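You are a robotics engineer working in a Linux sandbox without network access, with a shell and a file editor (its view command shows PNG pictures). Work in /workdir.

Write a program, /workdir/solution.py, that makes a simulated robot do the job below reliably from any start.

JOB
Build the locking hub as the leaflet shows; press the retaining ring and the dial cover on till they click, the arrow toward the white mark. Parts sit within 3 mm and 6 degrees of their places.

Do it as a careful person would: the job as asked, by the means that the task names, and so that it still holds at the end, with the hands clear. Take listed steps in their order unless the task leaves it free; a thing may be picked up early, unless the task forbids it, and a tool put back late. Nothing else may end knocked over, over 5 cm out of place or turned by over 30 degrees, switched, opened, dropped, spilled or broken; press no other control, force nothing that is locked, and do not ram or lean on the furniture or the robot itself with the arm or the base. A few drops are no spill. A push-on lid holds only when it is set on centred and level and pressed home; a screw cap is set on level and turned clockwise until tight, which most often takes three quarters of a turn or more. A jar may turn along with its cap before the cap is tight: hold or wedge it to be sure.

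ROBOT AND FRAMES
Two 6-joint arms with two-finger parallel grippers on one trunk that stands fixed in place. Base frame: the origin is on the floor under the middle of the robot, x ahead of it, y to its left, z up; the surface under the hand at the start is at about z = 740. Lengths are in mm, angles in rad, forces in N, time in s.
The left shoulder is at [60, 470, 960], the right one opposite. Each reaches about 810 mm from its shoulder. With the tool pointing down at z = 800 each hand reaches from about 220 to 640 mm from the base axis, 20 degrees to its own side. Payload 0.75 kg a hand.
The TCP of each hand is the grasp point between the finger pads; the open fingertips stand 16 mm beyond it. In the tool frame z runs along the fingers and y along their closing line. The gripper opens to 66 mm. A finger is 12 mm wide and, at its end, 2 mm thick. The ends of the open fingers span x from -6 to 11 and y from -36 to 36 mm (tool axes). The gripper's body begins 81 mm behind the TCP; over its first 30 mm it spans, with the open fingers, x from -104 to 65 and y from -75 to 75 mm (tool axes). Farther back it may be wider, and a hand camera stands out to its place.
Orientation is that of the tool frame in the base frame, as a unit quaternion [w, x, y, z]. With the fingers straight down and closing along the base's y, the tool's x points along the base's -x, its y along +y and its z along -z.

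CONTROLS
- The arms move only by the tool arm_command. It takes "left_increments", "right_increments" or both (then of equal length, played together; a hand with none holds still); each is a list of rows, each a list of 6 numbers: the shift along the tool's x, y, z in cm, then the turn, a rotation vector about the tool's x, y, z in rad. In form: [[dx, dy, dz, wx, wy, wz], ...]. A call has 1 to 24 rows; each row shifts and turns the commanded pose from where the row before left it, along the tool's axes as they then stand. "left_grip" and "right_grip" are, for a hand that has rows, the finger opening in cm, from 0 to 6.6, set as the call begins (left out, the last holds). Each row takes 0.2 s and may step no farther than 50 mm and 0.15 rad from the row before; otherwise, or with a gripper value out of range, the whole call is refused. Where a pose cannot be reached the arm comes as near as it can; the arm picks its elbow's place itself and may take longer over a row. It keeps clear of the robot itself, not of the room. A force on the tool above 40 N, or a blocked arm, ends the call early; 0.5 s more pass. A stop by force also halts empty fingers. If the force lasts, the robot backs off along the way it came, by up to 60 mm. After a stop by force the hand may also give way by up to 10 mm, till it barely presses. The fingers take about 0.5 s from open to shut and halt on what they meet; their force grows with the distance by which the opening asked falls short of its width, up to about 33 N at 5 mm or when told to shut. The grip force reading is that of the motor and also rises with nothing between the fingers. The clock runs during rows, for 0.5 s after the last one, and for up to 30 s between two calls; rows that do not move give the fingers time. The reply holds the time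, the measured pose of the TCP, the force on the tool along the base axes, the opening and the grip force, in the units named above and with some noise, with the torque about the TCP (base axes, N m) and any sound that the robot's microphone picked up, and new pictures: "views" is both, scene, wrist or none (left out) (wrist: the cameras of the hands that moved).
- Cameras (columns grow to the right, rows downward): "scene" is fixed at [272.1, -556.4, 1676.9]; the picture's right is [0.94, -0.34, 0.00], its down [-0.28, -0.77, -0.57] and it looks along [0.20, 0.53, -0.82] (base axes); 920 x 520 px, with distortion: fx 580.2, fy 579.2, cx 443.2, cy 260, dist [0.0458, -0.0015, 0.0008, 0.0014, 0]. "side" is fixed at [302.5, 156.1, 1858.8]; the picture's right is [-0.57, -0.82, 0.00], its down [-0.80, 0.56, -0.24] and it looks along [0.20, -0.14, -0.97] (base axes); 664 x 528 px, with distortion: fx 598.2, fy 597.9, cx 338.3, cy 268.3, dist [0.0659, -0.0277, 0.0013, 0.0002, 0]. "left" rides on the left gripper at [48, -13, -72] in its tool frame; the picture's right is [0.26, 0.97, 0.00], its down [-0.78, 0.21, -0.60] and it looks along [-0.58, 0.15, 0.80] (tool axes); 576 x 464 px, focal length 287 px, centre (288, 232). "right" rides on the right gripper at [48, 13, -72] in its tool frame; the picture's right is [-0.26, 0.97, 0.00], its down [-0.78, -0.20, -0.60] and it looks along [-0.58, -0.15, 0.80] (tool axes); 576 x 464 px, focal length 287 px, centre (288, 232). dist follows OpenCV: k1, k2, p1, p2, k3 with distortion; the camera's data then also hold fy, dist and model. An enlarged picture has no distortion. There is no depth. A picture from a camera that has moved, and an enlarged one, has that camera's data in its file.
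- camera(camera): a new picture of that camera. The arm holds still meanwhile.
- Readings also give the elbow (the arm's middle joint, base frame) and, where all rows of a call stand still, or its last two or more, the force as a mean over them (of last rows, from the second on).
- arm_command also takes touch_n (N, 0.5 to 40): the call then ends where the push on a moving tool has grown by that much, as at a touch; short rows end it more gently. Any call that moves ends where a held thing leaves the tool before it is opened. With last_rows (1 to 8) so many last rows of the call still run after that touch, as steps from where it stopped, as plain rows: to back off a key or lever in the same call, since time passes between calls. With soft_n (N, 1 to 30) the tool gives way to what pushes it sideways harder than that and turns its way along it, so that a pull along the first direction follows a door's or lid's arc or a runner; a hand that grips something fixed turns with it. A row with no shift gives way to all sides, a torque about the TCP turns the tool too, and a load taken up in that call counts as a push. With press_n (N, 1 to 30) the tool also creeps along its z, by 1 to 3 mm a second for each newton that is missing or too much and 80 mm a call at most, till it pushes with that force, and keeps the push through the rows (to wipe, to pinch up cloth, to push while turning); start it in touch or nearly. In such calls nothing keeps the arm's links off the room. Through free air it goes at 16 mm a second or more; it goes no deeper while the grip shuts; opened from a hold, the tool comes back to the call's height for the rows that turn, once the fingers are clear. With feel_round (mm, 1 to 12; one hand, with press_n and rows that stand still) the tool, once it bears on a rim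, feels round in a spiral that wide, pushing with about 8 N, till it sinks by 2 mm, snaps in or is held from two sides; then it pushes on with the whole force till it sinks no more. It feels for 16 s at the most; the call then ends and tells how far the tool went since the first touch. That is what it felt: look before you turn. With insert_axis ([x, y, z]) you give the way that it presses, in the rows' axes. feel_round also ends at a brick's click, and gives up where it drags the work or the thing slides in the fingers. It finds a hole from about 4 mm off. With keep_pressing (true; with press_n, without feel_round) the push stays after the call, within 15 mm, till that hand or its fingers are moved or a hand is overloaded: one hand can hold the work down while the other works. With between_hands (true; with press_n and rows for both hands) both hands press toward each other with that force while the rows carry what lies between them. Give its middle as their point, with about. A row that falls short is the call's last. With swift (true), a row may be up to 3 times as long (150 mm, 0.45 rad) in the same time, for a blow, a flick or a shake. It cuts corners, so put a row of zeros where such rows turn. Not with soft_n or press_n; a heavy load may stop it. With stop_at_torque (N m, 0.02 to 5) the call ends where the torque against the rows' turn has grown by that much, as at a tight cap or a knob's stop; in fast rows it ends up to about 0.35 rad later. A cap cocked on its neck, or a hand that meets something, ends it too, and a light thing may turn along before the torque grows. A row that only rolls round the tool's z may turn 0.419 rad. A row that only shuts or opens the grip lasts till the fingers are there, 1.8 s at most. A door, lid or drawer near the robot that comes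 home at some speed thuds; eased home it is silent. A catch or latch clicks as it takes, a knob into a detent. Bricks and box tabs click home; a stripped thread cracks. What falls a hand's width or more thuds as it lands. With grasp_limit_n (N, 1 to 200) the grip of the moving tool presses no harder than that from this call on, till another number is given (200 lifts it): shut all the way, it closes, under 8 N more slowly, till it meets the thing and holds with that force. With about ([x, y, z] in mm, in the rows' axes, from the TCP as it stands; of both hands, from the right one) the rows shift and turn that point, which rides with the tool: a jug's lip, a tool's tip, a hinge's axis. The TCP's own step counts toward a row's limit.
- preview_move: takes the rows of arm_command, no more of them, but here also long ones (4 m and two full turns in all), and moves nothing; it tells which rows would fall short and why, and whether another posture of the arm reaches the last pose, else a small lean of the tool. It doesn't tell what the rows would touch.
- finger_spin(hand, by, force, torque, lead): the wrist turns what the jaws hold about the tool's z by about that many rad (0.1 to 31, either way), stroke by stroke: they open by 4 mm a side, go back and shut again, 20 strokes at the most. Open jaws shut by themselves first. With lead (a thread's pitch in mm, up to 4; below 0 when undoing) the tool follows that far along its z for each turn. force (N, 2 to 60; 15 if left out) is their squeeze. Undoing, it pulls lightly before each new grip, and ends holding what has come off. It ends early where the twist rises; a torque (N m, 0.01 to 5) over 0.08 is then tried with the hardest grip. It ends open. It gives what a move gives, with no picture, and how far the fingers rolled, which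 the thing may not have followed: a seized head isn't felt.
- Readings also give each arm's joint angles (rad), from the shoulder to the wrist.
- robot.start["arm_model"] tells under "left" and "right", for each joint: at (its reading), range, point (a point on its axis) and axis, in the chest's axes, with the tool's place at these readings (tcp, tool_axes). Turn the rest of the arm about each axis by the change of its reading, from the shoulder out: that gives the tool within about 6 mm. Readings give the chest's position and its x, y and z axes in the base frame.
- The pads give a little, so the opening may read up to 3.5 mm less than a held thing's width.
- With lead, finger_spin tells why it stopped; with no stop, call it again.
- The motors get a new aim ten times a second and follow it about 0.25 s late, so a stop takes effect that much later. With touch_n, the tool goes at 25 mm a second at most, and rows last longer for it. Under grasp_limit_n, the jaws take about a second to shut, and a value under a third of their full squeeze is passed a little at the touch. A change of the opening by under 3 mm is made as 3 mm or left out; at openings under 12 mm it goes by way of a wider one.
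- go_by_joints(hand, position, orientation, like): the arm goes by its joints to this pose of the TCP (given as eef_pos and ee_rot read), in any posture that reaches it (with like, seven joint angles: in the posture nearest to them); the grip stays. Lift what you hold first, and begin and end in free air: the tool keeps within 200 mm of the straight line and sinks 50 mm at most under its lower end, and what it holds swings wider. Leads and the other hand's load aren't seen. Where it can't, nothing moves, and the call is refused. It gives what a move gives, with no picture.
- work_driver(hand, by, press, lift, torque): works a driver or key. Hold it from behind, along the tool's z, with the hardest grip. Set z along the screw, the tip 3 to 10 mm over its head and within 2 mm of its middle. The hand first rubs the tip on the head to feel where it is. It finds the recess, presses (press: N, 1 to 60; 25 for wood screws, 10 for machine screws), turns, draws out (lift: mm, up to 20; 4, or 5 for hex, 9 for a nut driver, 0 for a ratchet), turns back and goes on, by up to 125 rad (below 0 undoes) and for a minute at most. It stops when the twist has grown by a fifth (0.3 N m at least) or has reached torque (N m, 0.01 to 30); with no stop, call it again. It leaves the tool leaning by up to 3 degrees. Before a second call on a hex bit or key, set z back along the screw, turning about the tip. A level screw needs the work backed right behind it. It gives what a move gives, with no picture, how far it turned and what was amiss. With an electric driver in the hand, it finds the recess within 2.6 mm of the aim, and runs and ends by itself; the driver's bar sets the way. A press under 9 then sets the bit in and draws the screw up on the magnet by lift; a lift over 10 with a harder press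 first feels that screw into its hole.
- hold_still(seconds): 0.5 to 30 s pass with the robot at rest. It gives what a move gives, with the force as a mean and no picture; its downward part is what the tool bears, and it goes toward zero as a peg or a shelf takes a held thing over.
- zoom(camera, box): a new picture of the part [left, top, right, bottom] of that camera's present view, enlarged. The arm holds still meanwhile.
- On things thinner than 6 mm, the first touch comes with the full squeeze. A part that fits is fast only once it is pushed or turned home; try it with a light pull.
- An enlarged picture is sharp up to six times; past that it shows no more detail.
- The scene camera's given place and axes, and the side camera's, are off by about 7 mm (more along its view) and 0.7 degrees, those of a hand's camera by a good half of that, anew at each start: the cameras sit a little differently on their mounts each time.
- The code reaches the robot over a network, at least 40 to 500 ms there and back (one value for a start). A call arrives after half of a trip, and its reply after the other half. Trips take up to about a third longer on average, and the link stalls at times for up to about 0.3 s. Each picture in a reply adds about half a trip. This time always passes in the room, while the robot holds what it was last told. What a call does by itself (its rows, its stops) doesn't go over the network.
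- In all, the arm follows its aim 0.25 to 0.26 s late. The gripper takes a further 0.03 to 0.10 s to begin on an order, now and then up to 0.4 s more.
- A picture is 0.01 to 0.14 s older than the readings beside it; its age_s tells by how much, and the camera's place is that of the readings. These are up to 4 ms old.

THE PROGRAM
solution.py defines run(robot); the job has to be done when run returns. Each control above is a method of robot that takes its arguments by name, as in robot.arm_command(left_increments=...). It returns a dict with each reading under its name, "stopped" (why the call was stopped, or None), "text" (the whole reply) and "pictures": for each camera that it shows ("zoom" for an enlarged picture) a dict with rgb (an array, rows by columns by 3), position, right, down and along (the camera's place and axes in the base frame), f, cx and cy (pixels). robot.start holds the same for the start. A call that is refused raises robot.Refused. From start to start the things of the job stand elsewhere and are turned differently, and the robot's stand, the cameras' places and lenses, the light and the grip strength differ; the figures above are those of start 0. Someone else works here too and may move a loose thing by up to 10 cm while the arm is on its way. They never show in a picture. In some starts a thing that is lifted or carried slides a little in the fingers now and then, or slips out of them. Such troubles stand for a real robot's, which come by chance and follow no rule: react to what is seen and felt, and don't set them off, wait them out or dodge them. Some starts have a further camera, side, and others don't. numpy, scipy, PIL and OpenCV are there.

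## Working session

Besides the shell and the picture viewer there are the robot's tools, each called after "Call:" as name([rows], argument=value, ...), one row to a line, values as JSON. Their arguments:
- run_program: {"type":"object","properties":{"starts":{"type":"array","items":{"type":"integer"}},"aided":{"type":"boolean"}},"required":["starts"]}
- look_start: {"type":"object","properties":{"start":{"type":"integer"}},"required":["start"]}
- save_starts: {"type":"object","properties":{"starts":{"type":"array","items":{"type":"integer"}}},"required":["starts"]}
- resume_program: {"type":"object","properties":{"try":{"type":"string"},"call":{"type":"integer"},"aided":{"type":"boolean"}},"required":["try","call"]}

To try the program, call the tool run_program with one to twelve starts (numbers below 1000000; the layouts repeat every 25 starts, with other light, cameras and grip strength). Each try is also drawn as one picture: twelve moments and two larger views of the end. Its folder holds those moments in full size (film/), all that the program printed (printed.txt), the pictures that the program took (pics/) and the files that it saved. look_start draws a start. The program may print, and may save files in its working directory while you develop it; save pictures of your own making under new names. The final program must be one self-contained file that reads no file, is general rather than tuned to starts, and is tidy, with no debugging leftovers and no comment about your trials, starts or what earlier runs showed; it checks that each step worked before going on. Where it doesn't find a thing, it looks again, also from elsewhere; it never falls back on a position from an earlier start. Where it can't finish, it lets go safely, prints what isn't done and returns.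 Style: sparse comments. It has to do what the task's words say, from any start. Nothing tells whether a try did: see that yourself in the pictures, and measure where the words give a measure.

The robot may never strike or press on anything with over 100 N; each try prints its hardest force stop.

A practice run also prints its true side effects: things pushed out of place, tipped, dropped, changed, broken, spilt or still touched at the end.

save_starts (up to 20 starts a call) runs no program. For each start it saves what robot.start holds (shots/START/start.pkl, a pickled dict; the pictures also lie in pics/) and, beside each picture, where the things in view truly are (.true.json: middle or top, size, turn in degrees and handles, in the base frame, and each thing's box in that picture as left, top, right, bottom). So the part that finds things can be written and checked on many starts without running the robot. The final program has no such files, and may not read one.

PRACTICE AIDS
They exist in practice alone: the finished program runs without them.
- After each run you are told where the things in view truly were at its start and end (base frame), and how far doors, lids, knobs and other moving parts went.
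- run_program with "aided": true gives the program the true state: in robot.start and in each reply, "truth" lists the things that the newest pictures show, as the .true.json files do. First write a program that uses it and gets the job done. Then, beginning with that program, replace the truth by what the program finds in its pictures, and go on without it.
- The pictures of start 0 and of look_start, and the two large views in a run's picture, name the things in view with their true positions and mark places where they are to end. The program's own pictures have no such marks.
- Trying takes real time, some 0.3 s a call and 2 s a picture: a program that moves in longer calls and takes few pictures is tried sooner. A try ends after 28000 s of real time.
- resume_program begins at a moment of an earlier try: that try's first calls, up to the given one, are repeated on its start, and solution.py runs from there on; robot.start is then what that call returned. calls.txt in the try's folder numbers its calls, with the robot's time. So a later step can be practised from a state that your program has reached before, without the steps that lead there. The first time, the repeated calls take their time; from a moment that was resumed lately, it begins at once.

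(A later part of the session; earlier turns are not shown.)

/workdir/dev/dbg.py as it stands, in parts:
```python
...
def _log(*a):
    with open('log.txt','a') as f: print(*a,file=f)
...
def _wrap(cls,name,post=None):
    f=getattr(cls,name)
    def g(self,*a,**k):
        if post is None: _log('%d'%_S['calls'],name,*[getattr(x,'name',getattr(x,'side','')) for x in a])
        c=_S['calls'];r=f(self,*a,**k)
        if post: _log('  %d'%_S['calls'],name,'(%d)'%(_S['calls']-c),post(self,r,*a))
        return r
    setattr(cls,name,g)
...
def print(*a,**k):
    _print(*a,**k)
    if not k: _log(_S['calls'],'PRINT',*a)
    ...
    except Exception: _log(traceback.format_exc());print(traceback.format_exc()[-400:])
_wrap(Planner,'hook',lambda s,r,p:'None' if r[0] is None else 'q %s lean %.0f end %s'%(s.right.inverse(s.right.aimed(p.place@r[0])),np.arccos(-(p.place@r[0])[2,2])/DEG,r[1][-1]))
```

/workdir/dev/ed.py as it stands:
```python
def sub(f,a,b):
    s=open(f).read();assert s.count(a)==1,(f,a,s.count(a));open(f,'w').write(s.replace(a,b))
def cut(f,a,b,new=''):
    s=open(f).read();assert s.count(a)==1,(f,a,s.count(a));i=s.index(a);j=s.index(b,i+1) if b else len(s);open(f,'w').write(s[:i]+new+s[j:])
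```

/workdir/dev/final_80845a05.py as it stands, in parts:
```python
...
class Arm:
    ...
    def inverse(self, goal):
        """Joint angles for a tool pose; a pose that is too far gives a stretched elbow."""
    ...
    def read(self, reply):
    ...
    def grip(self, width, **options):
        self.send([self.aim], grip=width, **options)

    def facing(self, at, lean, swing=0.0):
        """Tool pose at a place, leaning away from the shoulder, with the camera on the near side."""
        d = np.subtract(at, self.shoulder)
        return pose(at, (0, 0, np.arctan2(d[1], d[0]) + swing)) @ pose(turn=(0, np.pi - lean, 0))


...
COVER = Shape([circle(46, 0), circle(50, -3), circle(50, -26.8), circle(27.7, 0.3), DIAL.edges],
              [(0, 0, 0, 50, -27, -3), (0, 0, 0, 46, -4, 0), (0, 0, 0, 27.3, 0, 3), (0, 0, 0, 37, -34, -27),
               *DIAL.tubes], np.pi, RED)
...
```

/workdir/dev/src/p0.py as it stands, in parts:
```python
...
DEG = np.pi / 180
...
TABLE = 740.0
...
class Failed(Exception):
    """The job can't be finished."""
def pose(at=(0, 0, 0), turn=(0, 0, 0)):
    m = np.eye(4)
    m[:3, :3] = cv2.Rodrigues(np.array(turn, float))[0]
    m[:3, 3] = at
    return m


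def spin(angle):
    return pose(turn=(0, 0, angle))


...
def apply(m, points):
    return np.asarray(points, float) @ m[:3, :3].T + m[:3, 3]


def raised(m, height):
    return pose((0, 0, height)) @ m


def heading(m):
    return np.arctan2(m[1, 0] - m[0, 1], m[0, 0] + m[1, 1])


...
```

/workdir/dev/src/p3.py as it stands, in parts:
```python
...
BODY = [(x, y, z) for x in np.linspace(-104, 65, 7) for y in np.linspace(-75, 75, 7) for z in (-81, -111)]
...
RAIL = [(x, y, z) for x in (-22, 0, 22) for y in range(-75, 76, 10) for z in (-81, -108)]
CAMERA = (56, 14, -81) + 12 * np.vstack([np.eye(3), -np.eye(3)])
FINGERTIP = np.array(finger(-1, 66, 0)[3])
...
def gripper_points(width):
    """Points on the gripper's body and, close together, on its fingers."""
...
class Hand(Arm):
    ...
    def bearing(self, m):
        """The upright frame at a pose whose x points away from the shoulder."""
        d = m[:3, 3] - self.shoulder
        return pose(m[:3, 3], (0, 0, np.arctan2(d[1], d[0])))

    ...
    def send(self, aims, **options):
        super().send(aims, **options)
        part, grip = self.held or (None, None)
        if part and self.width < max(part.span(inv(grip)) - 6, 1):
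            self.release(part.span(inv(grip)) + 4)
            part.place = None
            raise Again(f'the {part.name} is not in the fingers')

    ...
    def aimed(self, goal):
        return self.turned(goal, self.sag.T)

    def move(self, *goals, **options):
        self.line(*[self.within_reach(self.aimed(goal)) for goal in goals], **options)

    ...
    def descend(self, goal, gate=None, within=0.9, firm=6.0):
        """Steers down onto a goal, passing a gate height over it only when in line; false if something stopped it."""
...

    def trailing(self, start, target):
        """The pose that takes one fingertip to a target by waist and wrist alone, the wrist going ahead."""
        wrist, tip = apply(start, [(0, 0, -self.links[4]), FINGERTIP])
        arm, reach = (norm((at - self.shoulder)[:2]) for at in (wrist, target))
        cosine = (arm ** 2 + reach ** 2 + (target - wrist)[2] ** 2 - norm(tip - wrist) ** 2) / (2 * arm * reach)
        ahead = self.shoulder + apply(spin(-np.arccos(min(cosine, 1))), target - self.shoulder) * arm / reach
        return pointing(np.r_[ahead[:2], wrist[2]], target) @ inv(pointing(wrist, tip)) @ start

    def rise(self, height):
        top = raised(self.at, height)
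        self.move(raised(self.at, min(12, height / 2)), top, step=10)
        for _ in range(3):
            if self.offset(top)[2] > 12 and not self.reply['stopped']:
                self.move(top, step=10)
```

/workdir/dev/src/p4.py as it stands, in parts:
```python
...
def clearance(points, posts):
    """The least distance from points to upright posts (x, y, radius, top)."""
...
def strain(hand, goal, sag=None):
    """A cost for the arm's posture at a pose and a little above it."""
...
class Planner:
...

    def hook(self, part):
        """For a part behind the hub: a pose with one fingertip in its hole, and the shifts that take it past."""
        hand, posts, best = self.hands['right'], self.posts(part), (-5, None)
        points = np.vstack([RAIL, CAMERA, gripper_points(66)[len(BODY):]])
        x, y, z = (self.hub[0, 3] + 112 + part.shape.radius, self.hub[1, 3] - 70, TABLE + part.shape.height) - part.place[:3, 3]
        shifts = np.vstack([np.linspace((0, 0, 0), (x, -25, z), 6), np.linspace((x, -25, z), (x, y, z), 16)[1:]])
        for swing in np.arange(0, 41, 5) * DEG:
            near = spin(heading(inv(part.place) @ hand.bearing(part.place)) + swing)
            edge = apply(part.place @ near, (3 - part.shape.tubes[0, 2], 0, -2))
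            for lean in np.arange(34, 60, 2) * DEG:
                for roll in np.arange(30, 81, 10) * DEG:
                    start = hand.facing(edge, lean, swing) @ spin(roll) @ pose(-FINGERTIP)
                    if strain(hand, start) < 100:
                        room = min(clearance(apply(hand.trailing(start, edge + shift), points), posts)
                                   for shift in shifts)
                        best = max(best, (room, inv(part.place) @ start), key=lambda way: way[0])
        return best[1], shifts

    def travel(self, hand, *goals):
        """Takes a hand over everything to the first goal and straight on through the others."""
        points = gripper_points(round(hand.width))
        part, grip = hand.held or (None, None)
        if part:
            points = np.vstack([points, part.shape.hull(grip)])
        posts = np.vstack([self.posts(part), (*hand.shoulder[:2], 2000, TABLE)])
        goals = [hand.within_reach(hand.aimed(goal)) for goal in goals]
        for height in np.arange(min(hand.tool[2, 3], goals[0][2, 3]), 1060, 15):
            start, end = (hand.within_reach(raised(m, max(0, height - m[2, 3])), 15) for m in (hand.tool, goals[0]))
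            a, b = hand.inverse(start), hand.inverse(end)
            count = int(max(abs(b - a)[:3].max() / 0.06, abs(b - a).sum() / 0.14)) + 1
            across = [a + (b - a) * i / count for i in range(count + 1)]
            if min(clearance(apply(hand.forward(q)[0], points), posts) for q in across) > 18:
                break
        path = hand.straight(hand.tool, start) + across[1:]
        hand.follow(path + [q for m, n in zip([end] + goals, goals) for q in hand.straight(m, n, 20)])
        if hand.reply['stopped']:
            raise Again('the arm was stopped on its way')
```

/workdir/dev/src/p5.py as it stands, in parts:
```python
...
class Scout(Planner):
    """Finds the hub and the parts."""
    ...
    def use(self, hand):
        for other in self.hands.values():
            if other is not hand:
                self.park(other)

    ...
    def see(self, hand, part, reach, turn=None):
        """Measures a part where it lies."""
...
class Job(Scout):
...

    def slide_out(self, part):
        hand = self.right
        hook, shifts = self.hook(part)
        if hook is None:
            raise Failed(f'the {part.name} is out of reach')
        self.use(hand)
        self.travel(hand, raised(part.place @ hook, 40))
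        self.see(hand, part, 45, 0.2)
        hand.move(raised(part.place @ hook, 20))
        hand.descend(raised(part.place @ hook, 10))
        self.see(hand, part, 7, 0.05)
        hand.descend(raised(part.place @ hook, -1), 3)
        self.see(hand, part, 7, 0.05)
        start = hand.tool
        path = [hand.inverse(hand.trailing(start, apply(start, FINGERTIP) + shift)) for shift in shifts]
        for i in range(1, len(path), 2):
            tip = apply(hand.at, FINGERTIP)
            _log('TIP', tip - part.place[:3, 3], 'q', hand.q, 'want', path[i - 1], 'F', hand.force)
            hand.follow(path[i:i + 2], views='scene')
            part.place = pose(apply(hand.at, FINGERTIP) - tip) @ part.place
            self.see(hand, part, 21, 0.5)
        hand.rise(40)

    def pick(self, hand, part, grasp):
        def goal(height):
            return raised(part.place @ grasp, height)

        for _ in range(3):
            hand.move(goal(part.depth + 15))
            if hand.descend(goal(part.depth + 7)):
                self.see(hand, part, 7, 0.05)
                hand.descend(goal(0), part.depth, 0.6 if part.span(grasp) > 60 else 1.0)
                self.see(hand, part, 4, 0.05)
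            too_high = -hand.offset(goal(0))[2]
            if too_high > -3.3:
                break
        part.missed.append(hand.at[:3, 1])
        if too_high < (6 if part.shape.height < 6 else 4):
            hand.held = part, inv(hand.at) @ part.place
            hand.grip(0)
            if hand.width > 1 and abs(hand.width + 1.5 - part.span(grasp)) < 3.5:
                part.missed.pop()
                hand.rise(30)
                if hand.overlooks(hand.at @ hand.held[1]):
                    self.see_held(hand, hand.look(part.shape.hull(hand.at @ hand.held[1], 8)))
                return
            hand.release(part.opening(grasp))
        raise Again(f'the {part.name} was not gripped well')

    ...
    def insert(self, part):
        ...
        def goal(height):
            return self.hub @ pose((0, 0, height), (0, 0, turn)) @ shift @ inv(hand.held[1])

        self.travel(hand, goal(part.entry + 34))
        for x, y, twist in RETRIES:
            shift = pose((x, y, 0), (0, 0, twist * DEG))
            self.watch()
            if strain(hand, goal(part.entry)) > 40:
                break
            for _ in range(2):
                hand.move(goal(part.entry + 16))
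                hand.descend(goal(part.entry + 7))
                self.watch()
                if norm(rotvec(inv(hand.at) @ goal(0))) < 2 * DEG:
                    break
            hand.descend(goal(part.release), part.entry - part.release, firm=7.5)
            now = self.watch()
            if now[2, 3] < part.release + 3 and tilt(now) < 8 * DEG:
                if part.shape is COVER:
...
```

```bash
cd /workdir/dev; grep -n "fit dial cover" ../runs/077_start614/log.txt; awk '/fit dial cover/{f=1} f' ../runs/077_start614/log.txt | cut -c1-200 | tail -60; cat verb.py
```

```text
428:489 fit dial cover
489 fit dial cover
  489 plan (0) right lean 24 q [-0.1  -0.44  0.8   0.04  0.8   0.09] spot None
   v169 COVER r50 0.73 [ 698.9 -527.6  772.7] d [ 2.1 -1.5 -4.3] tilt [0.5 0.2] yaw 77.0 0.6s
   v170 DIAL r2 0.70 [ 698.9 -527.7  773. ] d [ 0.  -0.   0.3] tilt [0.5 0.2] yaw 77.1 0.1s
  491 plan (0) right lean 24 q [-0.09 -0.41  0.75  0.01  0.82  0.14] spot None
   v171 STUDDED_HUB r12 0.79 [ 564.3 -152.1  834.9] d [3.3 2.1 5.5] tilt [-0.9 -1. ] yaw 178.7 0.3s
  495 grip (1) 66 -> 66.0
   v172 COVER r45 0.73 [ 697.2 -528.9  772. ] d [-2.4 -1.5 -1.3] tilt [1.7 0.4] yaw 76.6 0.1s
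496 pick right dial cover 
  502 descend True 1.1,2.0,11 1.1,1.6,8 0.9,1.5,6 0.6,-0.3,3 1.1,-0.1,2 -0.0,-0.2,-1
   v173 COVER r7 0.75 [ 698.5 -528.6  771.2] d [-0.6 -0.2 -0.9] tilt [-0.3  0. ] yaw 74.2 0.1s
  510 descend True 0.8,-0.1,17 0.4,0.2,15 0.6,0.5,12 0.2,-0.2,8 -0.5,0.1,6 -0.6,-0.1,2 -0.4,-0.0,1 0.9,0.2,-1
   v174 COVER r4 0.74 [ 698.3 -528.8  771.1] d [-0.  -0.2 -0.1] tilt [-0.1  0. ] yaw 72.8 0.0s
      T dial cover [699.0, -522.0, 766.0] 170.0 0
  512 grip (1) 0 -> 53.6
      T dial cover [696.0, -521.0, 789.0] 170.0 0
   v175 COVER r4 0.74 [ 696.2 -527.7  793.8] d [-0.3  0.3  0.1] tilt [ 0.3 -0. ] yaw 72.7 0.1s
514 insert dial cover
      T dial cover [565.0, -158.0, 898.0] -88.0 2
      T dial cover [560.0, -150.0, 899.0] -85.0 1
   v176 COVER r4 0.77 [ 562.3 -154.2  912.7] d [-0.1 -0.1  0. ] tilt [-0.9  0.9] yaw -177.8 0.1s
   v177 COVERED_HUB r12 0.68 [ 563.5 -152.4  834.7] d [ 0.3  0.9 -0. ] tilt [0.6 0.7] yaw 178.2 0.2s
  517 watch (1) [ 1.9  2.7 77.9] tilt [ 1.5 -0.2] yaw 4.0
      T dial cover [560.0, -149.0, 874.0] -89.0 2
  519 descend True -1.6,-0.7,3 -0.6,0.1,-1
      T dial cover [560.0, -148.0, 870.0] -89.0 2
      T dial cover [561.0, -148.0, 869.0] -89.0 1
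   v178 COVER r4 0.76 [ 564.5 -151.   883.3] d [ 0.8  0.4 -0.2] tilt [0.5 0.4] yaw 176.4 0.1s
   v179 COVERED_HUB r12 0.76 [ 563.8 -152.4  834.6] d [-0.8 -1.1 -0.2] tilt [-0.5 -0.5] yaw 178.8 0.1s
  520 watch (1) [-1.2 -1.9 48.7] tilt [-1.  -0.9] yaw -2.4
      T dial cover [558.0, -150.0, 880.0] -87.0 0
  525 descend True -1.5,-0.6,9 -1.9,-0.7,9 -1.1,-0.6,5 1.1,0.0,4 0.6,-0.3,0
      T dial cover [560.0, -150.0, 871.0] -86.0 1
   v180 COVER r4 0.79 [ 563.4 -153.6  884.6] d [-0.5 -0.3 -0.3] tilt [-0.5 -0. ] yaw -179.0 0.1s
   v181 COVERED_HUB r12 0.76 [ 563.4 -153.3  834.8] d [ 0.4 -0.2  0.2] tilt [-0.1 -0.1] yaw 178.8 0.1s
  526 watch (1) [ 0.   0.2 49.9] tilt [ 0.4 -0.1] yaw 2.2
  534 descend True -0.2,-0.2,20 0.3,0.2,18 0.7,0.1,16 -0.2,-0.2,12 -0.3,0.0,9 -0.3,-0.1,5 0.4,0.2,2 0.2,0.2,2 0.1,0.0,0
      T dial cover [560.0, -150.0, 851.0] -86.0 1
   v182 COVER r4 0.80 [ 563.6 -153.3  864.8] d [-0.2  0.1  0.4] tilt [-0.6 -0.1] yaw -179.1 0.1s
   v183 COVERED_HUB r12 0.75 [ 563.5 -153.4  834.7] d [ 0.1  0.  -0.1] tilt [-0.   0.1] yaw 178.5 0.1s
  535 watch (1) [-0.1 -0.1 30.1] tilt [0.6 0.1] yaw 2.4
      T dial cover [560.0, -150.0, 849.0] -86.0 0
  536 press (1) 10 F [-1.21 -1.36 15.81] at [ 563.1 -152.8  887.6] None
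  537 press (1) 15 F [-7.65 -3.19 14.14] at [ 563.1 -152.9  887.6] None
  538 !! heard: snap
      T dial cover [560.0, -150.0, 848.0] -86.0 0
  538 press (1) 20 F [10.71  4.87 20.58] at [ 563.2 -153.2  887. ] None
  539 press (1) 8 F [1.58 0.57 7.56] at [ 563.4 -153.2  887. ] None
  540 grip (1) 60 -> 59.8
  543 grip (1) 66 -> 65.7
   v184 COVERED_HUB r12 0.69 [ 560.3 -155.2  829.4] d [-3.2 -1.9 -5.3] tilt [0.7 0.6] yaw 178.6 0.2s
   v185 COVER r8 0.77 [ 561.3 -154.4  857.4] d [-0.2 -0.2  0.3] tilt [0.4 0. ] yaw -177.9 0.1s
  544 see_seat (3) [0.2 0.2 0.3] tilt [-0.4 -0.1] yaw 3.6
544 withdraw
544 recover
_send=Arm.send
def _vs(s,aims,*a,**k):
    q0=s.q.copy()
    try: _send(s,aims,*a,**k)
    finally:
        if not _S.get('quiet') and len(aims)>1: _log('     send',s.side,len(aims),'q0',q0,'aim0',np.array(aims[0]),'aimN',np.array(aims[-1]),'\n        q',np.array(s.reply[s.side+'_joint angles']),'at',s.tool[:3,3],'F',s.force,s.reply['stopped'])
        if s.reply['stopped']: _log(np.array(aims)[:10],s.reply['text'][:300])
Arm.send=_vs
_fit3=Job.fit
def _one(s,p):
    _fit3(s,p)
    if _CFG.get('one'): raise Failed('test ends')
Job.fit=_one
```

```bash
cd /workdir/dev; cat chk.py; for p in 06 07; do python3 chk.py $p; done | cut -c1-150 | tail -120
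```

```text
import glob,sys,re
for d in sorted(glob.glob('/workdir/runs/%s*'%sys.argv[1])):
    L=open(d+'/log.txt').read().split('\n')
    print(d[-12:],*[re.sub(r'PRINT Trying again: the ','',l) for l in L if 'PRINT' in l],*['F@'+l.split()[0] for l in L if '!!' in l and 'its limit' in l],'pushes',sum(' push ' in l for l in L),sep=' | ')
070_start500 | 137 drive gear has slipped. | 139 drive gear is not in the fingers. | F@287 | pushes | 1
070_start502 | pushes | 1
070_start510 | pushes | 1
070_start513 | pushes | 1
070_start515 | pushes | 1
070_start516 | 120 drive gear is not in the fingers. | pushes | 2
070_start517 | 74 thrust washer is not in the fingers. | 175 drive gear is not in the fingers. | 385 clutch ring is not in the fingers. | pushes | 1
070_start518 | pushes | 1
070_start519 | pushes | 1
070_start520 | 91 drive gear is not where it was. | 120 drive gear is not in the fingers. | 523 arm was stopped on its way. | pushes | 1
070_start521 | 47 thrust washer is not where it was. | pushes | 1
070_start523 | pushes | 1Traceback (most recent call last):
  File "/workdir/dev/chk.py", line 3, in <module>
    L=open(d+'/log.txt').read().split('\n')
      ~~~~^^^^^^^^^^^^^^
FileNotFoundError: [Errno 2] No such file or directory: '/workdir/runs/060_start1010/log.txt'
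Traceback (most recent call last):
  File "/workdir/dev/chk.py", line 3, in <module>
    L=open(d+'/log.txt').read().split('\n')
      ~~~~^^^^^^^^^^^^^^
FileNotFoundError: [Errno 2] No such file or directory: '/workdir/runs/071_start1034/log.txt'
```

```bash
cd /workdir/dev; cat src/p2.py
```

```text
def circle(radius, z, at=(0, 0)):
    a = np.linspace(0, 2 * np.pi, int(8 + 2 * round(radius / 5) * 5), endpoint=False)
    c, s = np.cos(a), np.sin(a)
    return np.c_[at[0] + radius * c, at[1] + radius * s, z + 0 * a, -s, c, 0 * a, 0 * a]


def stroke(a, b, count):
    along = np.subtract(b, a)
    t = np.linspace(0, 1, count + 2)[1:-1, None]
    return np.c_[a + t * along, np.tile(along / norm(along), (count, 1)), 0 * t]


def polyline(corners, z, count):
    return np.vstack([stroke((*a, z), (*b, z), count) for a, b in zip(corners, corners[1:])])


def toothed(root, tip, width, count, phase=0.0):
    h = width / 2
    foot, edge = np.sqrt(root ** 2 - h ** 2), np.arcsin(h / root)
    a = np.linspace(edge, 2 * np.pi / count - edge, 2 + 36 // count)[1:-1]
    tooth = np.vstack([polyline([(foot, -h), (tip, -h), (tip, h), (foot, h)], 0, 3),
                       np.c_[root * np.cos(a), root * np.sin(a), 0 * a, -np.sin(a), np.cos(a), 0 * a, 0 * a]])
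    turns = [spin(phase + 2 * np.pi * k / count) for k in range(count)]
    return np.vstack([np.c_[apply(m, tooth[:, :3]), apply(m, tooth[:, 3:6]), tooth[:, 6]] for m in turns])


def bevelled(wall, size):
    """The top edge of a wall with a chamfer; the size is below zero for the wall of a hole."""
    outward = np.cross(wall[:, 3:6], UP)
    return np.c_[wall[:, :3] - size * outward, wall[:, 3:6] * np.sign(size), np.full(len(wall), abs(size))]


def around(radius, count, phase=0.0):
    return [(radius * np.cos(a), radius * np.sin(a)) for a in phase + np.arange(count) * 2 * np.pi / count]


# Colours beside that of the table: log(red / green) and log(blue / green), and how much these vary.
GREY = (-0.12, 0.2), (0.07, 0.09)
BRASS = (0.03, -0.15), (0.25, 0.45)
GREEN = (-0.6, -0.24), (0.25, 0.2)
YELLOW = (0, -0.75), (0.12, 0.3)
RED = (1, 0.15), (0.4, 0.25)


class Shape:
    """Edges (point, tangent, chamfer) and a body of upright tubes (x, y, inner, outer, bottom, top).

    z = 0 is the top face, and the shape looks the same after a turn by its period."""

    def __init__(self, edges, tubes, period=0.0, tint=GREY):
        self.edges = np.vstack(edges)
        self.tubes = np.array(tubes, float)
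        self.period, self.tint = period, np.array(tint)
        self.height = -self.tubes[:, 4].min()
        self.radius = (norm(self.tubes[:, :2], axis=1) + self.tubes[:, 3]).max()

    def hull(self, place, margin=0.0):
        """Points round the body."""
        heights = -self.height, self.tubes[:, 5].max()
        return apply(place, [(x, y, z) for x, y in around(self.radius + margin, 12) for z in heights])

    def hides(self, place, points, eye, margin):
        """Which points lie behind the body, seen from the eye."""
        p, e = apply(inv(place), points)[:, None], apply(inv(place), eye)
        ray = e - p
        inner, outer, bottom, top = self.tubes[:, 2:].T
        first = np.maximum((bottom - margin - p[..., 2]) / ray[..., 2], 0)
        last = (top + margin - p[..., 2]) / ray[..., 2]
        start, run = p[..., :2] - self.tubes[:, :2], ray[..., :2]
        nearest = np.clip(-(start * run).sum(2) / (run * run).sum(2), first, last)
        a, b, c = (norm(start + t[..., None] * run, axis=2) for t in (first, last, nearest))
        return ((last > first) & (c < outer + margin) & (np.maximum(a, b) > inner - margin)).any(1)


def annulus(inner, outer, height, tint, inner_chamfer=0.1, outer_chamfer=0.1, foot=0.0):
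    return Shape([bevelled(circle(outer, 0), outer_chamfer), bevelled(circle(inner, 0), -inner_chamfer),
                  circle(outer, foot + outer_chamfer - height), circle(inner, foot + inner_chamfer - height)],
                 [(0, 0, inner, outer, -height, 0)], tint=tint)


STUDS = around(81.1, 8, 22.5 * DEG)
HUB = Shape([bevelled(circle(50, 0), 0.85), bevelled(toothed(37.9, 43.45, 13, 6, 30 * DEG), -0.85), circle(50, -32.2),
             bevelled(circle(12.7, 3.5), 1.1)], [(0, 0, 37.9, 50, -33, 0), (0, 0, 0, 12.7, -33, 3.5)], 60 * DEG)
STUD_EDGES = np.vstack([bevelled(circle(6.8, -23, at), 1.8) for at in STUDS])
STUDDED_HUB = Shape([HUB.edges, STUD_EDGES], [*HUB.tubes] + [(x, y, 0, 6.8, -56, -24) for x, y in STUDS], np.pi)
COVERED_HUB = Shape([STUD_EDGES, circle(50, -32.2), circle(96.6, -55.7)], STUDDED_HUB.tubes, np.pi)
WASHER = annulus(16.25, 27, 4, BRASS, 0.8)
GEAR = Shape([bevelled(toothed(22.25, 25.85, 5.1, 12), 0.7), bevelled(toothed(13.2, 15.9, 7.1, 6), -0.7)],
             [(0, 0, 13, 25.5, -26, 0)], 60 * DEG)
RING = annulus(13.1, 20, 5, BRASS, 0.8, 0.3)
RETURN_SPRING = annulus(29, 31.5, 14, GREEN, foot=0.8)
CLUTCH = Shape([bevelled(toothed(37.25, 42.5, 11.65, 6), 0.7), bevelled(toothed(22.75, 26.35, 6.5, 12), -0.7)],
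               [(0, 0, 22.7, 37.3, -12, 0)] + [(x, y, 0, 6.2, -12, 0) for x, y in around(37.5, 6)], 60 * DEG)
CUP = Shape([bevelled(circle(31, 0), 0.5), circle(31, -15.2), bevelled(circle(11.9, 10.3), 1.5)],
            [(0, 0, 0, 31, -16, 0), (0, 0, 0, 11.9, 0, 9)])
DIAL_SPRING = annulus(13, 15, 12, YELLOW, foot=0.6)
DIAL = Shape([polyline([(26.1, 6.2), (-26.1, 6.2), (-26.1, -6.2), (26.1, -6.2), (26.1, 6.2)], 18.1, 10),
              polyline([(8, 5), (8, -5), (22.5, 0), (8, 5)], 18.1, 7)],
             [(x, 0, 0, 6.4, 0, 18) for x in range(-21, 22, 7)], 2 * np.pi)
COVER = Shape([circle(46, 0), circle(50, -3), circle(50, -26.8), circle(27.7, 0.3), DIAL.edges],
              [(0, 0, 0, 50, -27, -3), (0, 0, 0, 46, -4, 0), (0, 0, 0, 27.3, 0, 3), (0, 0, 0, 37, -34, -27),
               *DIAL.tubes], np.pi, RED)
RAILS = Shape([bevelled(polyline([(-30, y - 4), (30, y - 4), (30, y + 4), (-30, y + 4), (-30, y - 4)], 0, 12), 0.8)
               for y in (-13, 13)],
              [(x, y, 0, 4, -10, 0) for x in range(-26, 27, 13) for y in (-13, 13)], np.pi)


def finger(side, width, depth):
    """Corners of a finger's section at a depth behind its tip, in the tool frame."""
    return [(x, side * (width / 2 + y), 16 - depth) for x in (-1.45 - 0.326 * depth, 8.1 + 0.2 * depth)
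            for y in (0.063 * depth, 2 + 0.45 * depth)]


class View:
    """A picture with its camera; finds shapes in it by their edges."""

    def __init__(self, picture, correction=np.eye(4), table=None):
        self.image = picture['rgb'].astype(np.float32)
        axes = np.c_[picture['right'], picture['down'], picture['along']]
        self.camera = correction @ pose(picture['position'], rotvec(axes))
        self.focal = np.array([picture['f'], picture.get('fy', picture['f'])])
        self.centre = np.array([picture['cx'], picture['cy']]) - 0.5
        self.distortion = picture.get('dist')
        self.clear = np.ones(self.image.shape[:2], np.uint8)
        self.table, self.cache = table, {}

    @property
    def eye(self):
        return self.camera[:3, 3]

    def project(self, points):
        c = (points - self.eye) @ self.camera[:3, :3]
        xy = np.clip(c[..., :2] / np.maximum(c[..., 2:], 1), -9, 9)
        if self.distortion is not None:
            r2 = np.minimum((xy ** 2).sum(-1, keepdims=True), 1.5)
            xy = xy * (1 + self.distortion[0] * r2 + self.distortion[1] * r2 ** 2)
        return xy * self.focal + self.centre

    def sample(self, image, pixels):
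        pixels = pixels.astype(np.float32)
        return cv2.remap(image, pixels.reshape(len(pixels), -1, 2), None, cv2.INTER_LINEAR,
                         borderMode=cv2.BORDER_REPLICATE).reshape(pixels.shape[:-1] + image.shape[2:])

    def open_at(self, pixels):
        size = np.array(self.clear.shape[::-1])
        inside = ((pixels > 2) & (pixels < size - 3)).all(-1)
        u, v = np.moveaxis(np.clip(pixels, 0, size - 1).astype(int), -1, 0)
        return inside & (self.clear[v, u] > 0)

    def box(self, points):
        """A box for an enlarged picture that holds the points."""
        size = np.array(self.clear.shape[::-1])
        pixels = np.clip(self.project(np.asarray(points)), 0, size)
        half = size / 2 * np.clip((np.ptp(pixels, axis=0) / size).max(), 0.17, 1)
        middle = np.clip((pixels.max(0) + pixels.min(0)) / 2, half, size - half)
        return [int(x) for x in (*(middle - half), *(middle + half))]

    def mask_fingers(self, hand, width):
        for side in (-1, 1):
            corners = self.project(apply(hand, finger(side, width, -1) + finger(side, width, 70)))
            hull = cv2.convexHull(corners.astype(np.int32))
            cv2.fillConvexPoly(self.clear, hull, 0)
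            cv2.polylines(self.clear, [hull], True, 0, int(self.focal[0] / 40) + 1)

    def shown(self, shape, place, others=()):
        """The edges of a shape that are in sight."""
        points = apply(place, shape.edges[:, :3])
        seen = self.open_at(self.project(points)) & ~shape.hides(place, points, self.eye, -0.25)
        for other, at in others:
            seen &= ~other.hides(at, points, self.eye, 0.8)
        return seen

    def trace(self, edges, place):
        """Where edges lie in the picture, their normals there, and how wide their chamfers show along these."""
        points, tangents = edges[:, :3], edges[:, 3:6]
        outward = np.cross(tangents, UP)
        pixels = self.project(apply(place, points))
        along = self.project(apply(place, points + 0.1 * tangents)) - pixels
        normals = along[:, ::-1] * [1, -1] / (norm(along, axis=1, keepdims=True) + 1e-9)
        foot = self.project(apply(place, points + edges[:, 6:] * (outward - UP))) - pixels
        facing = ((apply(inv(place), self.eye) - points) * (outward + UP)).sum(1) > 0
        return pixels, normals, (foot * normals).sum(1) * facing

    def scale(self, place):
        return self.focal[0] / norm(place[:3, 3] - self.eye)

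    def at_height(self, place, height):
        """The level place at a height on the same line of sight."""
        ray = place[:3, 3] - self.eye
        return pose(ray * (height - place[2, 3]) / ray[2]) @ level(place)

    def blurred(self, sigma):
        octaves = round(3 * np.log2(max(sigma, 0.7) / 0.7)) / 3
        if octaves not in self.cache:
            self.cache[octaves] = cv2.GaussianBlur(self.image, (0, 0), 0.7 * 2 ** octaves)
        return self.cache[octaves]

    def likeness(self, shape, colours):
        return np.exp(-(((chroma(colours) - self.table - shape.tint[0]) / shape.tint[1]) ** 2).sum(-1) / 2)

    def colours(self, place, points):
        """The colours at those points that are in the picture."""
        pixels = self.project(apply(place, points))
        return self.sample(self.blurred(0.7), pixels)[self.open_at(pixels)]

    def has_colour(self, shape, place):
        likeness = self.likeness(shape, self.colours(place, circle(shape.tubes[0, 2:4].mean(), 0)[:, :3]))
        return likeness.sum() > 0.12 * len(likeness)

    def is_board(self, colours):
        red, blue = np.moveaxis(chroma(colours) - self.table, -1, 0)
        return (red < -0.3) & (blue > 0.5) & (colours[..., 2] > 30)

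    def bare_share(self, shape, place):
        """How much of what lies close round a shape is table or parts board."""
        points = np.vstack([circle(shape.radius + gap, -shape.height)[:, :3] for gap in (6, 13)])
        colours = self.colours(place, points[~shape.hides(place, apply(place, points), self.eye, 2)])
        return ((abs(chroma(colours) - self.table).max(-1) < 0.16) | self.is_board(colours)).sum() / (len(colours) + 1)

    def score(self, shape, place, others=()):
        """From 0 to 1: how well the picture's edges follow those of the shape."""
        edges = shape.edges[self.shown(shape, place, others)]
        if len(edges) < min(0.15 * len(shape.edges), 30):
            return 0.0
        pixels, normals, band = self.trace(edges, place)
        pixels = np.stack([pixels, pixels + band[:, None] * normals], 1)
        step = max(1.0, 0.35 * self.scale(place))
        image = self.blurred(step * 0.8)
        across, along = (((self.sample(image, pixels + step * d) - self.sample(image, pixels - step * d)) ** 2).sum(2)
                         for d in (normals[:, None], normals[:, None, ::-1] * [1, -1]))
        merit = (across - along) / (across + along + 12 ** 2)
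        return merit[np.arange(len(edges)), (across + along).argmax(1)].sum() / (len(edges) + 8)

    def nearest_edges(self, pixels, normals, band, reach):
        """Along each normal, where the clearest edge near the expected one is, and how clear it is."""
        offsets = band[:, None] / 2 + (reach + abs(band[:, None]) / 2) * np.linspace(-1, 1, 41)
        line = pixels[:, None] + offsets[..., None] * normals[:, None]
        sigma = max(reach / 7, 0.7)
        slope = norm(np.gradient(self.sample(self.blurred(sigma), line), axis=1), axis=2)
        slope *= self.open_at(line) * sigma / (offsets[:, 1:2] - offsets[:, :1])
        beyond = np.maximum(abs(offsets - band[:, None] / 2) - abs(band[:, None]) / 2, 0)
        crest = np.pad((slope[:, 1:-1] >= slope[:, 2:]) & (slope[:, 1:-1] > slope[:, :-2]), ((0, 0), (1, 1)))
        best = np.arange(len(line)), (crest * slope * np.exp(-(beyond / reach) ** 2)).argmax(1)
        return line[best], np.minimum((crest * slope)[best] / 6, 1)

    def refine(self, shape, place, spread, ranges, others=()):
        """Draws a shape onto the nearest edges. spread: how far place (x, y, z), tilt (x, y) and turn may be off."""
        prior, spread = place, np.array(spread, float)
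        for reach in ranges:
            edges = shape.edges[self.shown(shape, place, others)]
            if len(edges) < 12:
                break
            scale = self.scale(place)
            reach = max(reach * scale, 1.5)
            pixels, normals, band = self.trace(edges, place)
            targets, weight = self.nearest_edges(pixels, normals, band, reach)
            soft = max(reach / 6, 0.12 * scale, 0.3)

            def misfit(m):
                return ((targets - self.project(apply(m, edges[:, :3]))) * normals).sum(1) / soft

            for _ in range(3):
                r = misfit(place)
                jacobian = np.array([(misfit(stepped(place, d)) - r) / 1e-3 for d in np.eye(6) * 1e-3]).T * spread
                r = off_bevel(r, band / soft, max(reach / 3, 1.5) / soft)
                w = weight / (1 + (r / 2) ** 2) / 6
                off = np.r_[place[:3, 3] - prior[:3, 3], rotvec(place @ inv(prior))] / np.maximum(spread, 1e-9)
                step = np.linalg.solve(jacobian.T * w @ jacobian + np.eye(6), jacobian.T * w @ r + off * (spread > 0))
                place = stepped(place, -step * spread)
        return place

    def locate(self, shape, guess, reach, spread, others=(), turn=None, heights=(0,)):
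        """The best place of a shape near a guess, and its score."""
        best = 0.0, guess
        spread = (*spread[:3], spread[3], spread[3], 0.1 * (shape.period > 0))
        for cell in np.unique(np.maximum((0.7, 1.5), max(0.8 / self.scale(guess), reach / 70))):
            for height in heights:
                for place in self.search(shape, raised(guess, height), reach, cell, others, turn):
                    place = self.refine(shape, place, spread, (3.5 * cell, 2.5 * cell, 1.7 * cell), others)
                    if self.score(shape, place, others) > max(best[0] - 0.25, 0.15):
                        place = self.refine(shape, place, spread, (1.5, 1, 0.7, 0.5, 0.4), others)
                        best = max(best, (self.score(shape, place, others), place), key=lambda found: found[0])
                if best[0] > 0.7:
                    return best
        return best

    def plan(self, centre, reach, cell):
        """The picture as seen from above on the level plane through a centre, and where it is known."""
        x, y = (np.arange(-int(r / cell), int(r / cell) + 1) * cell for r in reach)
        pixels = self.project(centre + np.stack(np.broadcast_arrays(x[:, None], y, 0), -1))
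        image = self.blurred(0.4 * cell * self.scale(pose(centre)))
        return self.sample(image, pixels), self.open_at(pixels)

    def scan(self, shape, centre, reach, cell=1.5):
        """Places in a wide level field that have the round outline and the colour of a shape, the likeliest first."""
        image, known = self.plan(centre, np.add(reach, shape.radius), cell)
        span = np.arange(-int(shape.radius / cell) - 2, int(shape.radius / cell) + 3) * cell
        z = span[:, None] + 1j * span
        walls = shape.tubes[0, 2:4]
        outline = sum(np.exp(-((abs(z) - radius) / cell) ** 2) for radius in walls if radius)
        face = np.exp(-((abs(z) - walls.mean()) / cell) ** 2)
        outline = outline / outline.sum() * np.exp(2j * np.angle(z))
        field = direction_field(image, known)
        fit = cv2.filter2D(field[..., 0], -1, outline.real) + cv2.filter2D(field[..., 1], -1, outline.imag)
        fit *= cv2.filter2D(cv2.dilate(self.likeness(shape, image) * known, np.ones((3, 3))), -1, face / face.sum())
        middle = (np.array(fit.shape) - 1) / 2
        return [(fit[peak], pose(centre + (*(cell * (peak - middle)), 0)))
                for peak in peaks(fit, 12, 21) if fit[peak] > 0.04]

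    def search(self, shape, place, reach, cell, others=(), turn=None):
        """The likeliest places of a shape within reach of a guess, shifted level and turned."""
        count = int(reach / cell)
        rim = int((shape.radius + 1.5 * shape.height) / cell) + 2
        image, known = self.plan(place[:3, 3], [(count + rim + 0.5) * cell] * 2, cell)
        field = direction_field(image, known)
        step = 2 * cell / shape.radius
        turn = shape.period / 2 if turn is None else min(turn, shape.period / 2)
        best, angles = np.full((2 * count + 1,) * 2, -1.0), np.zeros((2 * count + 1,) * 2)
        for angle in np.arange(-int(turn / step), int(turn / step) + 1) * step:
            m = place @ spin(angle)
            edges = shape.edges[self.shown(shape, m, others)]
            a, b = (apply(m, edges[:, :3] + ahead * edges[:, 3:6]) - self.eye for ahead in (0, 0.1))
            a, b = ((v * (place[2, 3] - self.eye[2]) / v[:, 2:] + self.eye - place[:3, 3])[:, :2] for v in (a, b))
            total = np.zeros(best.shape, np.float32)
            cells = np.clip(np.round(a / cell).astype(int) + rim, 0, 2 * rim)
            for (i, j), twice in zip(cells, 2 * np.arctan2(*(b - a).T[::-1])):
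                window = field[i:i + 2 * count + 1, j:j + 2 * count + 1]
                total -= window @ np.float32([np.cos(twice), np.sin(twice)])
            total /= len(edges) + 8
            angles[total > best], best = angle, np.maximum(best, total)
        return [pose(((i - count) * cell, (j - count) * cell, 0)) @ place @ spin(angles[i, j])
                for i, j in peaks(best, 3, 5)]


def chroma(colours):
    logs = np.log(colours + 8)
    return logs[..., ::2] - logs[..., 1:2]


def table_colour(picture):
    image, known = View(picture).plan(np.array([500, -100, TABLE]), (220, 480), 5)
    return chroma(np.median(image[known & (image[..., 0] > 1.1 * image[..., 2]) & (image[..., 0] > 50)], axis=0))


def off_bevel(offset, band, blur):
    """Offsets from the nearer edge of a chamfer, or from its middle where the two blur into one."""
    nearer = np.where(abs(offset - band) < abs(offset), offset - band, offset)
    return np.where(abs(band) > blur, nearer, offset - band / 2)


def stepped(place, step):
    m = pose(turn=step[3:]) @ place
    m[:3, 3] = place[:3, 3] + step[:3]
    return m


def slants(place, angle):
    """A place, and the same leaning each way."""
    return [place] + [stepped(place, (0, 0, 0, x, y, 0)) for x, y in around(angle, 6)]


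def direction_field(image, known):
    """Per cell, the doubled angle of the colour gradient as a vector that is long at clear edges."""
    gx, gy = cv2.Sobel(image, -1, 0, 1) / 4, cv2.Sobel(image, -1, 1, 0) / 4
    xx, yy, xy = (gx * gx).sum(2), (gy * gy).sum(2), (gx * gy).sum(2)
    known = cv2.erode(known.astype(np.uint8), np.ones((3, 3)))
    return cv2.GaussianBlur(np.dstack([xx - yy, 2 * xy]) * (known / (xx + yy + 20 ** 2))[..., None], (0, 0), 0.8)


def peaks(values, keep, apart):
    i, j = np.nonzero(values >= cv2.dilate(values, np.ones((apart, apart))))
    return [(i[k], j[k]) for k in np.argsort(-values[i, j])[:keep]]
```

```bash
cd /workdir; ls runs/077_start614; cat runs/077_start614/printed.txt | tail -30 | cut -c1-250; ls runs | wc -l; ls runs | tail -70 | tr '\n' ' '
```

```text
bias.txt
calls.txt
film
film.png
log.txt
pics
printed.txt
solution.py
state_13.pkl
state_191.pkl
state_286.pkl
state_376.pkl
state_415.pkl
state_455.pkl
state_489.pkl
state_96.pkl
vis.pkl
Trying again: the thrust washer is not in the fingers.
Trying again: the drive gear lay behind the hub.
248
069_start505 069_start506 069_start508 069_start509 069_start511 069_start512 069_start513 070_start500 070_start502 070_start510 070_start513 070_start515 070_start516 070_start517 070_start518 070_start519 070_start520 070_start521 070_start523 071_start1034 071_start1035 071_start1036 071_start1037 071_start1038 071_start1039 071_start1040 071_start1041 071_start1042 071_start1043 071_start1044 071_start1045 072_start1046 072_start1047 072_start1048 072_start1049 072_start1050 072_start1051 072_start1052 072_start1053 072_start1054 072_start1055 072_start1056 072_start1057 073_start1058 074_start1041 074_start1048 074_start1057 074_start600 074_start601 074_start602 074_start603 074_start604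 074_start605 074_start606 074_start607 074_start608 075_start1048 076_start609 076_start610 076_start611 076_start612 076_start613 076_start615 076_start616 076_start617 076_start618 076_start619 076_start620 076_start621 077_start614 
```

```bash
cd /workdir; for d in runs/07[0-9]_* runs/06[0-9]_*; do [ -f $d/log.txt ] || continue; python3 - $d <<'E'
import sys,re
L=open(sys.argv[1]+'/log.txt').read().split('\n')
idx=[i for i,l in enumerate(L) if 'insert dial cover' in l]
if not idx: sys.exit()
out=[];T=None
for l in L[idx[-1]:]:
    if 'T dial cover' in l:
        T=float(l.split(']')[1].split()[0])+90
    if ' watch ' in l or 'see_seat' in l:
        y=l.split('yaw')[-1].strip()
        out.append('%s(%s)'%(y,None if T is None else int(T)))
g=[l for l in L[:idx[-1]] if 'grip (1) 0 ->' in l][-1].split()[-1]
print(sys.argv[1][5:],g,*out)
E
done
```

```text
070_start500 13.5 0.1(0) -0.0(0) -0.1(0) -0.9(0)
070_start502 13.8 0.7(1) 0.2(0) 0.2(0) -0.2(0)
070_start510 13.4 -0.3(0) 0.3(0) 0.2(0) -0.1(0)
070_start513 13.7 1.3(0) -1.4(-1) 0.0(0) 0.2(0) -0.4(0)
070_start515 13.6 -0.3(0) -0.1(0) 0.4(0) -0.6(0)
070_start516 13.6 -0.6(0) -0.3(0) -0.3(0) -0.5(0)
070_start517 13.6 -0.1(0) 0.3(0) 0.5(0) -0.3(0)
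070_start518 13.6 -0.2(0) -0.3(0) -0.5(-1) -1.2(-1)
070_start519 13.7 -0.0(0) -0.2(0) -0.1(-1) -1.0(-1)
070_start520 13.7 -0.3(-1) 0.1(0) -0.2(0) -0.4(0)
070_start521 13.6 0.1(0) -0.4(-1) -0.3(0) -0.9(0)
070_start523 13.6 -0.2(0) 0.5(1) 0.4(0) 0.3(0)
074_start1041 13.5 -0.7(0) 0.6(1) 0.8(1) 0.2(1)
074_start1048 13.7 0.2(-1) -0.4(-1) -0.2(0) -1.0(0)
074_start1057 13.5 0.4(1) -0.2(0) -0.7(0) -1.0(0)
074_start600 13.4 0.5(1) 0.1(0) 0.1(0) -0.2(0)
074_start601 13.6 -0.1(0) 0.1(0) 0.0(0) -1.0(0)
074_start602 13.7 0.3(0) -0.1(0) 0.4(0) -0.5(0)
074_start603 13.6 0.5(0) -0.3(0) -0.4(0) -0.6(0)
074_start604 13.6 0.4(1) -0.1(0) -0.2(0) -0.9(0)
074_start605 13.7 0.0(0) -0.2(0) 0.2(0) -0.2(0)
074_start606 13.7 -0.1(0) 0.0(0) 0.8(0) -0.3(0)
074_start607 13.7 0.6(1) -0.8(-1) -0.8(-1) -1.2(0)
074_start608 13.6 -0.2(0) 0.6(1) 0.9(1) 0.9(1)
076_start609 13.5 0.0(0) -0.2(0) -0.5(0) -0.6(0)
076_start611 53.6 4.4(5) 0.5(1) -0.3(1) 0.7(1)
076_start612 13.6 0.2(0) -0.2(0) -0.2(0) -1.0(0)
076_start613 13.6 0.6(1) -0.5(0) -0.6(-1) -0.8(-1)
076_start615 13.7 -0.1(0) 0.2(0) 0.3(0) -0.5(0)
076_start616 13.7 -0.5(-1) -0.4(0) -0.1(0) -0.8(0)
076_start617 13.6 -0.3(-1) 0.3(0) 0.1(0) -0.0(0) -0.8(0)
076_start618 13.7 0.1(0) 0.2(0) 0.3(0) -0.7(0)
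076_start619 13.6 -0.4(0) 0.3(0) 0.0(-1) -1.3(-1)
076_start620 53.6 0.7(1) -0.2(0) -0.2(0) -0.3(0)
076_start621 13.7 -0.1(0) -0.2(0) -0.1(0) -0.9(0)
077_start614 53.6 4.0(5) -2.4(1) 2.2(4) 2.4(4) 3.6(4)
062_start1019 13.6 0.5(0) -0.4(-1) -0.0(-1) -1.0(-1)
062_start404 13.6 0.5(1) -0.2(0) -0.4(0) -1.0(0)
062_start407 13.6 0.8(1) -0.1(0) -0.6(-1) -1.6(-1)
062_start410 13.5 -0.1(0) -0.0(0) -0.4(-1) -1.6(-1)
062_start416 13.6 -0.7(0) -0.2(0) -0.3(0) -0.3(0)
062_start421 13.7 0.3(0) -0.4(0) -0.2(-1) -0.9(-1)
063_start421 13.7 -0.2(-1) 0.1(0) 0.1(0) -1.0(0)
064_start421 13.7 -0.0(-1) -0.6(-1) -0.9(-1) -0.8(0)
067_start1023 13.6 -0.1(-1) -0.3(-1) -0.1(-1) -1.2(-1)
067_start1031 13.6 0.0(0) -0.2(0) 0.2(0) -0.7(0)
069_start1031 13.6 -0.2(0) 0.5(0) 0.3(0) -0.3(0)
069_start500 13.5 0.2(0) -0.0(0) 0.1(0) -0.6(0)
069_start501 13.7 -0.5(0) -0.2(0) -0.2(0) -1.0(0)
069_start502 13.8 0.3(0) -0.1(0) 0.3(0) 0.0(0)
069_start503 13.6 -0.7(-1) 0.1(0) 0.6(0) 0.3(0)
069_start505 13.6 0.7(1) -0.5(0) -0.4(0) -0.6(0)
069_start506 13.7 -0.6(-1) 0.7(0) 1.4(1) -0.2(1)
069_start508 13.7 -0.2(1) 0.4(1) 0.9(1) 1.0(1)
069_start509 13.6 0.4(1) -0.1(0) -0.3(0) -0.3(0)
069_start511 54.0 3.6(4) -0.4(0) -0.6(0) -0.5(0)
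069_start512 13.6 -0.2(0) -0.1(0) 0.3(0) -0.1(0)
069_start513 13.7 0.4(0) -0.1(0) -0.3(0) -0.5(0)
```

```bash
cd /workdir/dev; cat ed.py; cat > e.py <<'E'
from ed import *
cut('src/p5.py','    def slide_out(self, part):','    def pick(self, hand, part, grasp):','''    def slide_out(self, part):
        """Hooks a part that lies behind the hub and slides it to where it can be gripped."""
        hand, shifts = self.right, self.way_out(part)
        hook = self.hook(part, shifts)
        if hook is None:
            raise Failed(f'the {part.name} is out of reach')
        self.use(hand)
        self.travel(hand, raised(part.place @ hook, 40))
        hand.grip(66)
        self.see(hand, part, 45, 0.2)
        hand.move(raised(part.place @ hook, 20))
        hand.descend(raised(part.place @ hook, 10))
        self.see(hand, part, 7, 0.05)
        hand.descend(raised(part.place @ hook, -1), 3)
        start, lead = hand.tool, hand.aim - hand.q
        for stretch in np.array_split(shifts, 5):
            tip = apply(hand.at, FINGERTIP)
            hand.send([lead + hand.inverse(hand.trailing(start, shift)) for shift in stretch])
            if hand.reply['stopped']:
                break
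            part.place = pose(apply(hand.at, FINGERTIP) - tip) @ part.place
            self.see(hand, part, 21, 0.5)
        hand.rise(40)

''')
cut('src/p4.py','    def hook(self, part):','    def travel(self, hand, *goals):','''    def way_out(self, part):
        """The shifts that take a part from behind the hub to its right."""
        end = self.hub[0, 3] + 112 + part.shape.radius, self.hub[1, 3] - 70, TABLE + part.shape.height
        x, y, z = end - part.place[:3, 3]
        return np.vstack([np.linspace((0, 0, 0), (x, -25, z), 6), np.linspace((x, -25, z), (x, y, z), 16)[1:]])

    def hook(self, part, shifts):
        """The right hand's pose in a part's frame, with one fingertip in its hole, that has room for the shifts."""
        hand, posts, hole, best = self.hands['right'], self.posts(part), part.shape.tubes[0, 2], (-5, None)
        if hole == 0 or shifts[-1, 1] > -25:
            return None
        points = np.vstack([RAIL, CAMERA, gripper_points(66)[len(BODY):]])
        for swing in np.arange(0, 41, 5) * DEG:
            near = spin(heading(inv(part.place) @ hand.bearing(part.place)) + swing)
            edge = apply(part.place @ near, (3 - hole, 0, -2))
            for lean in np.arange(34, 60, 2) * DEG:
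                for roll in np.arange(30, 81, 10) * DEG:
                    start = hand.facing(edge, lean, swing) @ spin(roll) @ pose(-FINGERTIP)
                    if strain(hand, start) < 100:
                        room = min(clearance(apply(hand.trailing(start, shift), points), posts) for shift in shifts)
                        best = max(best, (room, inv(part.place) @ start), key=lambda way: way[0])
        return best[1]

''')
sub('src/p3.py','''    def trailing(self, start, target):
        """The pose that takes one fingertip to a target by waist and wrist alone, the wrist going ahead."""
        wrist, tip = apply(start, [(0, 0, -self.links[4]), FINGERTIP])
''','''    def trailing(self, start, shift):
        """The pose that shifts one fingertip by waist and wrist alone, the wrist going ahead to the right."""
        wrist, tip = apply(start, [(0, 0, -self.links[4]), FINGERTIP])
        target = tip + shift
''')
sub('src/p5.py','''            for _ in range(2):
                hand.move(goal(part.entry + 16))''','''            for _ in range(4 if part.shape is COVER else 2):
                hand.move(goal(part.entry + 16))''')
sub('dbg.py','''_wrap(Planner,'hook',lambda s,r,p:'None' if r[0] is None else 'q %s lean %.0f end %s'%(s.right.inverse(s.right.aimed(p.place@r[0])),np.arccos(-(p.place@r[0])[2,2])/DEG,r[1][-1]))''',
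'''_wrap(Planner,'hook',lambda s,r,p,sh:'None' if r is None else 'q %s lean %.0f end %s'%(s.right.inverse(s.right.aimed(p.place@r)),np.arccos(-(p.place@r)[2,2])/DEG,sh[-1]))
_so=Job.slide_out;_see=Scout.see
def _slide(s,p):
    _S['slide']=1
    try: return _so(s,p)
    finally: _S['slide']=0
def _see2(s,h,p,*a,**k):
    _see(s,h,p,*a,**k)
    if _S.get('slide'): _log('   TIP',apply(h.at,FINGERTIP)-p.place[:3,3],'q',h.q,'aim',h.aim,'F',h.force)
Job.slide_out=_slide;Scout.see=_see2''')
E
python3 e.py; echo '{"exec":"verb.py","one":1}' > cfg.json; ./res.sh 077 96
```

```text
def sub(f,a,b):
    s=open(f).read();assert s.count(a)==1,(f,a,s.count(a));open(f,'w').write(s.replace(a,b))
def cut(f,a,b,new=''):
    s=open(f).read();assert s.count(a)==1,(f,a,s.count(a));i=s.index(a);j=s.index(b,i+1) if b else len(s);open(f,'w').write(s[:i]+new+s[j:])
/workdir/runs/077_start614/state_96.pkl
```

Call:
resume_program(try="077_start614", call=96, aided=true)

```text
start 614: the program ran to its end; ended at 443 s after 180 calls; force stops 7, the hardest at 49 N; side effects: none; picture: runs/078_start614/film.png
truly, at the start (base frame, mm): thrust washer middle [445.0, 179.0, 762.0], turned -92.0 degrees; drive gear middle [680.0, -102.0, 758.0], turned 169.0 degrees; return spring middle [536.0, 187.0, 757.0], turned 99.0 degrees; dial spring middle [688.0, -288.0, 746.0], turned -147.0 degrees; clutch ring middle [512.0, -378.0, 746.0], turned 142.0 degrees; cam cup middle [255.0, -245.0, 753.0], turned -22.0 degrees; retaining ring middle [441.0, 89.0, 762.0], turned -92.0 degrees; dial cover middle [698.0, -522.0, 766.0], turned 170.0 degrees; parts board middle [498.0, 132.0, 750.0], turned -92.0 degrees
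truly, at the end (base frame, mm): thrust washer middle [560.0, -150.0, 797.0], turned -178.0 degrees; drive gear middle [694.0, -154.0, 766.0], turned 161.0 degrees; return spring middle [536.0, 187.0, 757.0], turned 99.0 degrees; dial spring middle [688.0, -288.0, 746.0], turned -147.0 degrees; clutch ring middle [512.0, -378.0, 746.0], turned 142.0 degrees; cam cup middle [255.0, -245.0, 753.0], turned -22.0 degrees; retaining ring middle [441.0, 89.0, 762.0], turned -92.0 degrees; dial cover middle [698.0, -522.0, 766.0], turned 170.0 degrees; parts board middle [498.0, 132.0, 750.0], turned -92.0 degrees
Trying again: the drive gear lay behind the hub.
Trying again: the arm was stopped on its way.
Trying again: the arm was stopped on its way.
Trying again: the drive gear is not where it was.
Stopped: the drive gear is out of reach. Not fitted: drive gear, retaining ring, return spring, clutch ring, cam cup, dial spring, dial cover
```

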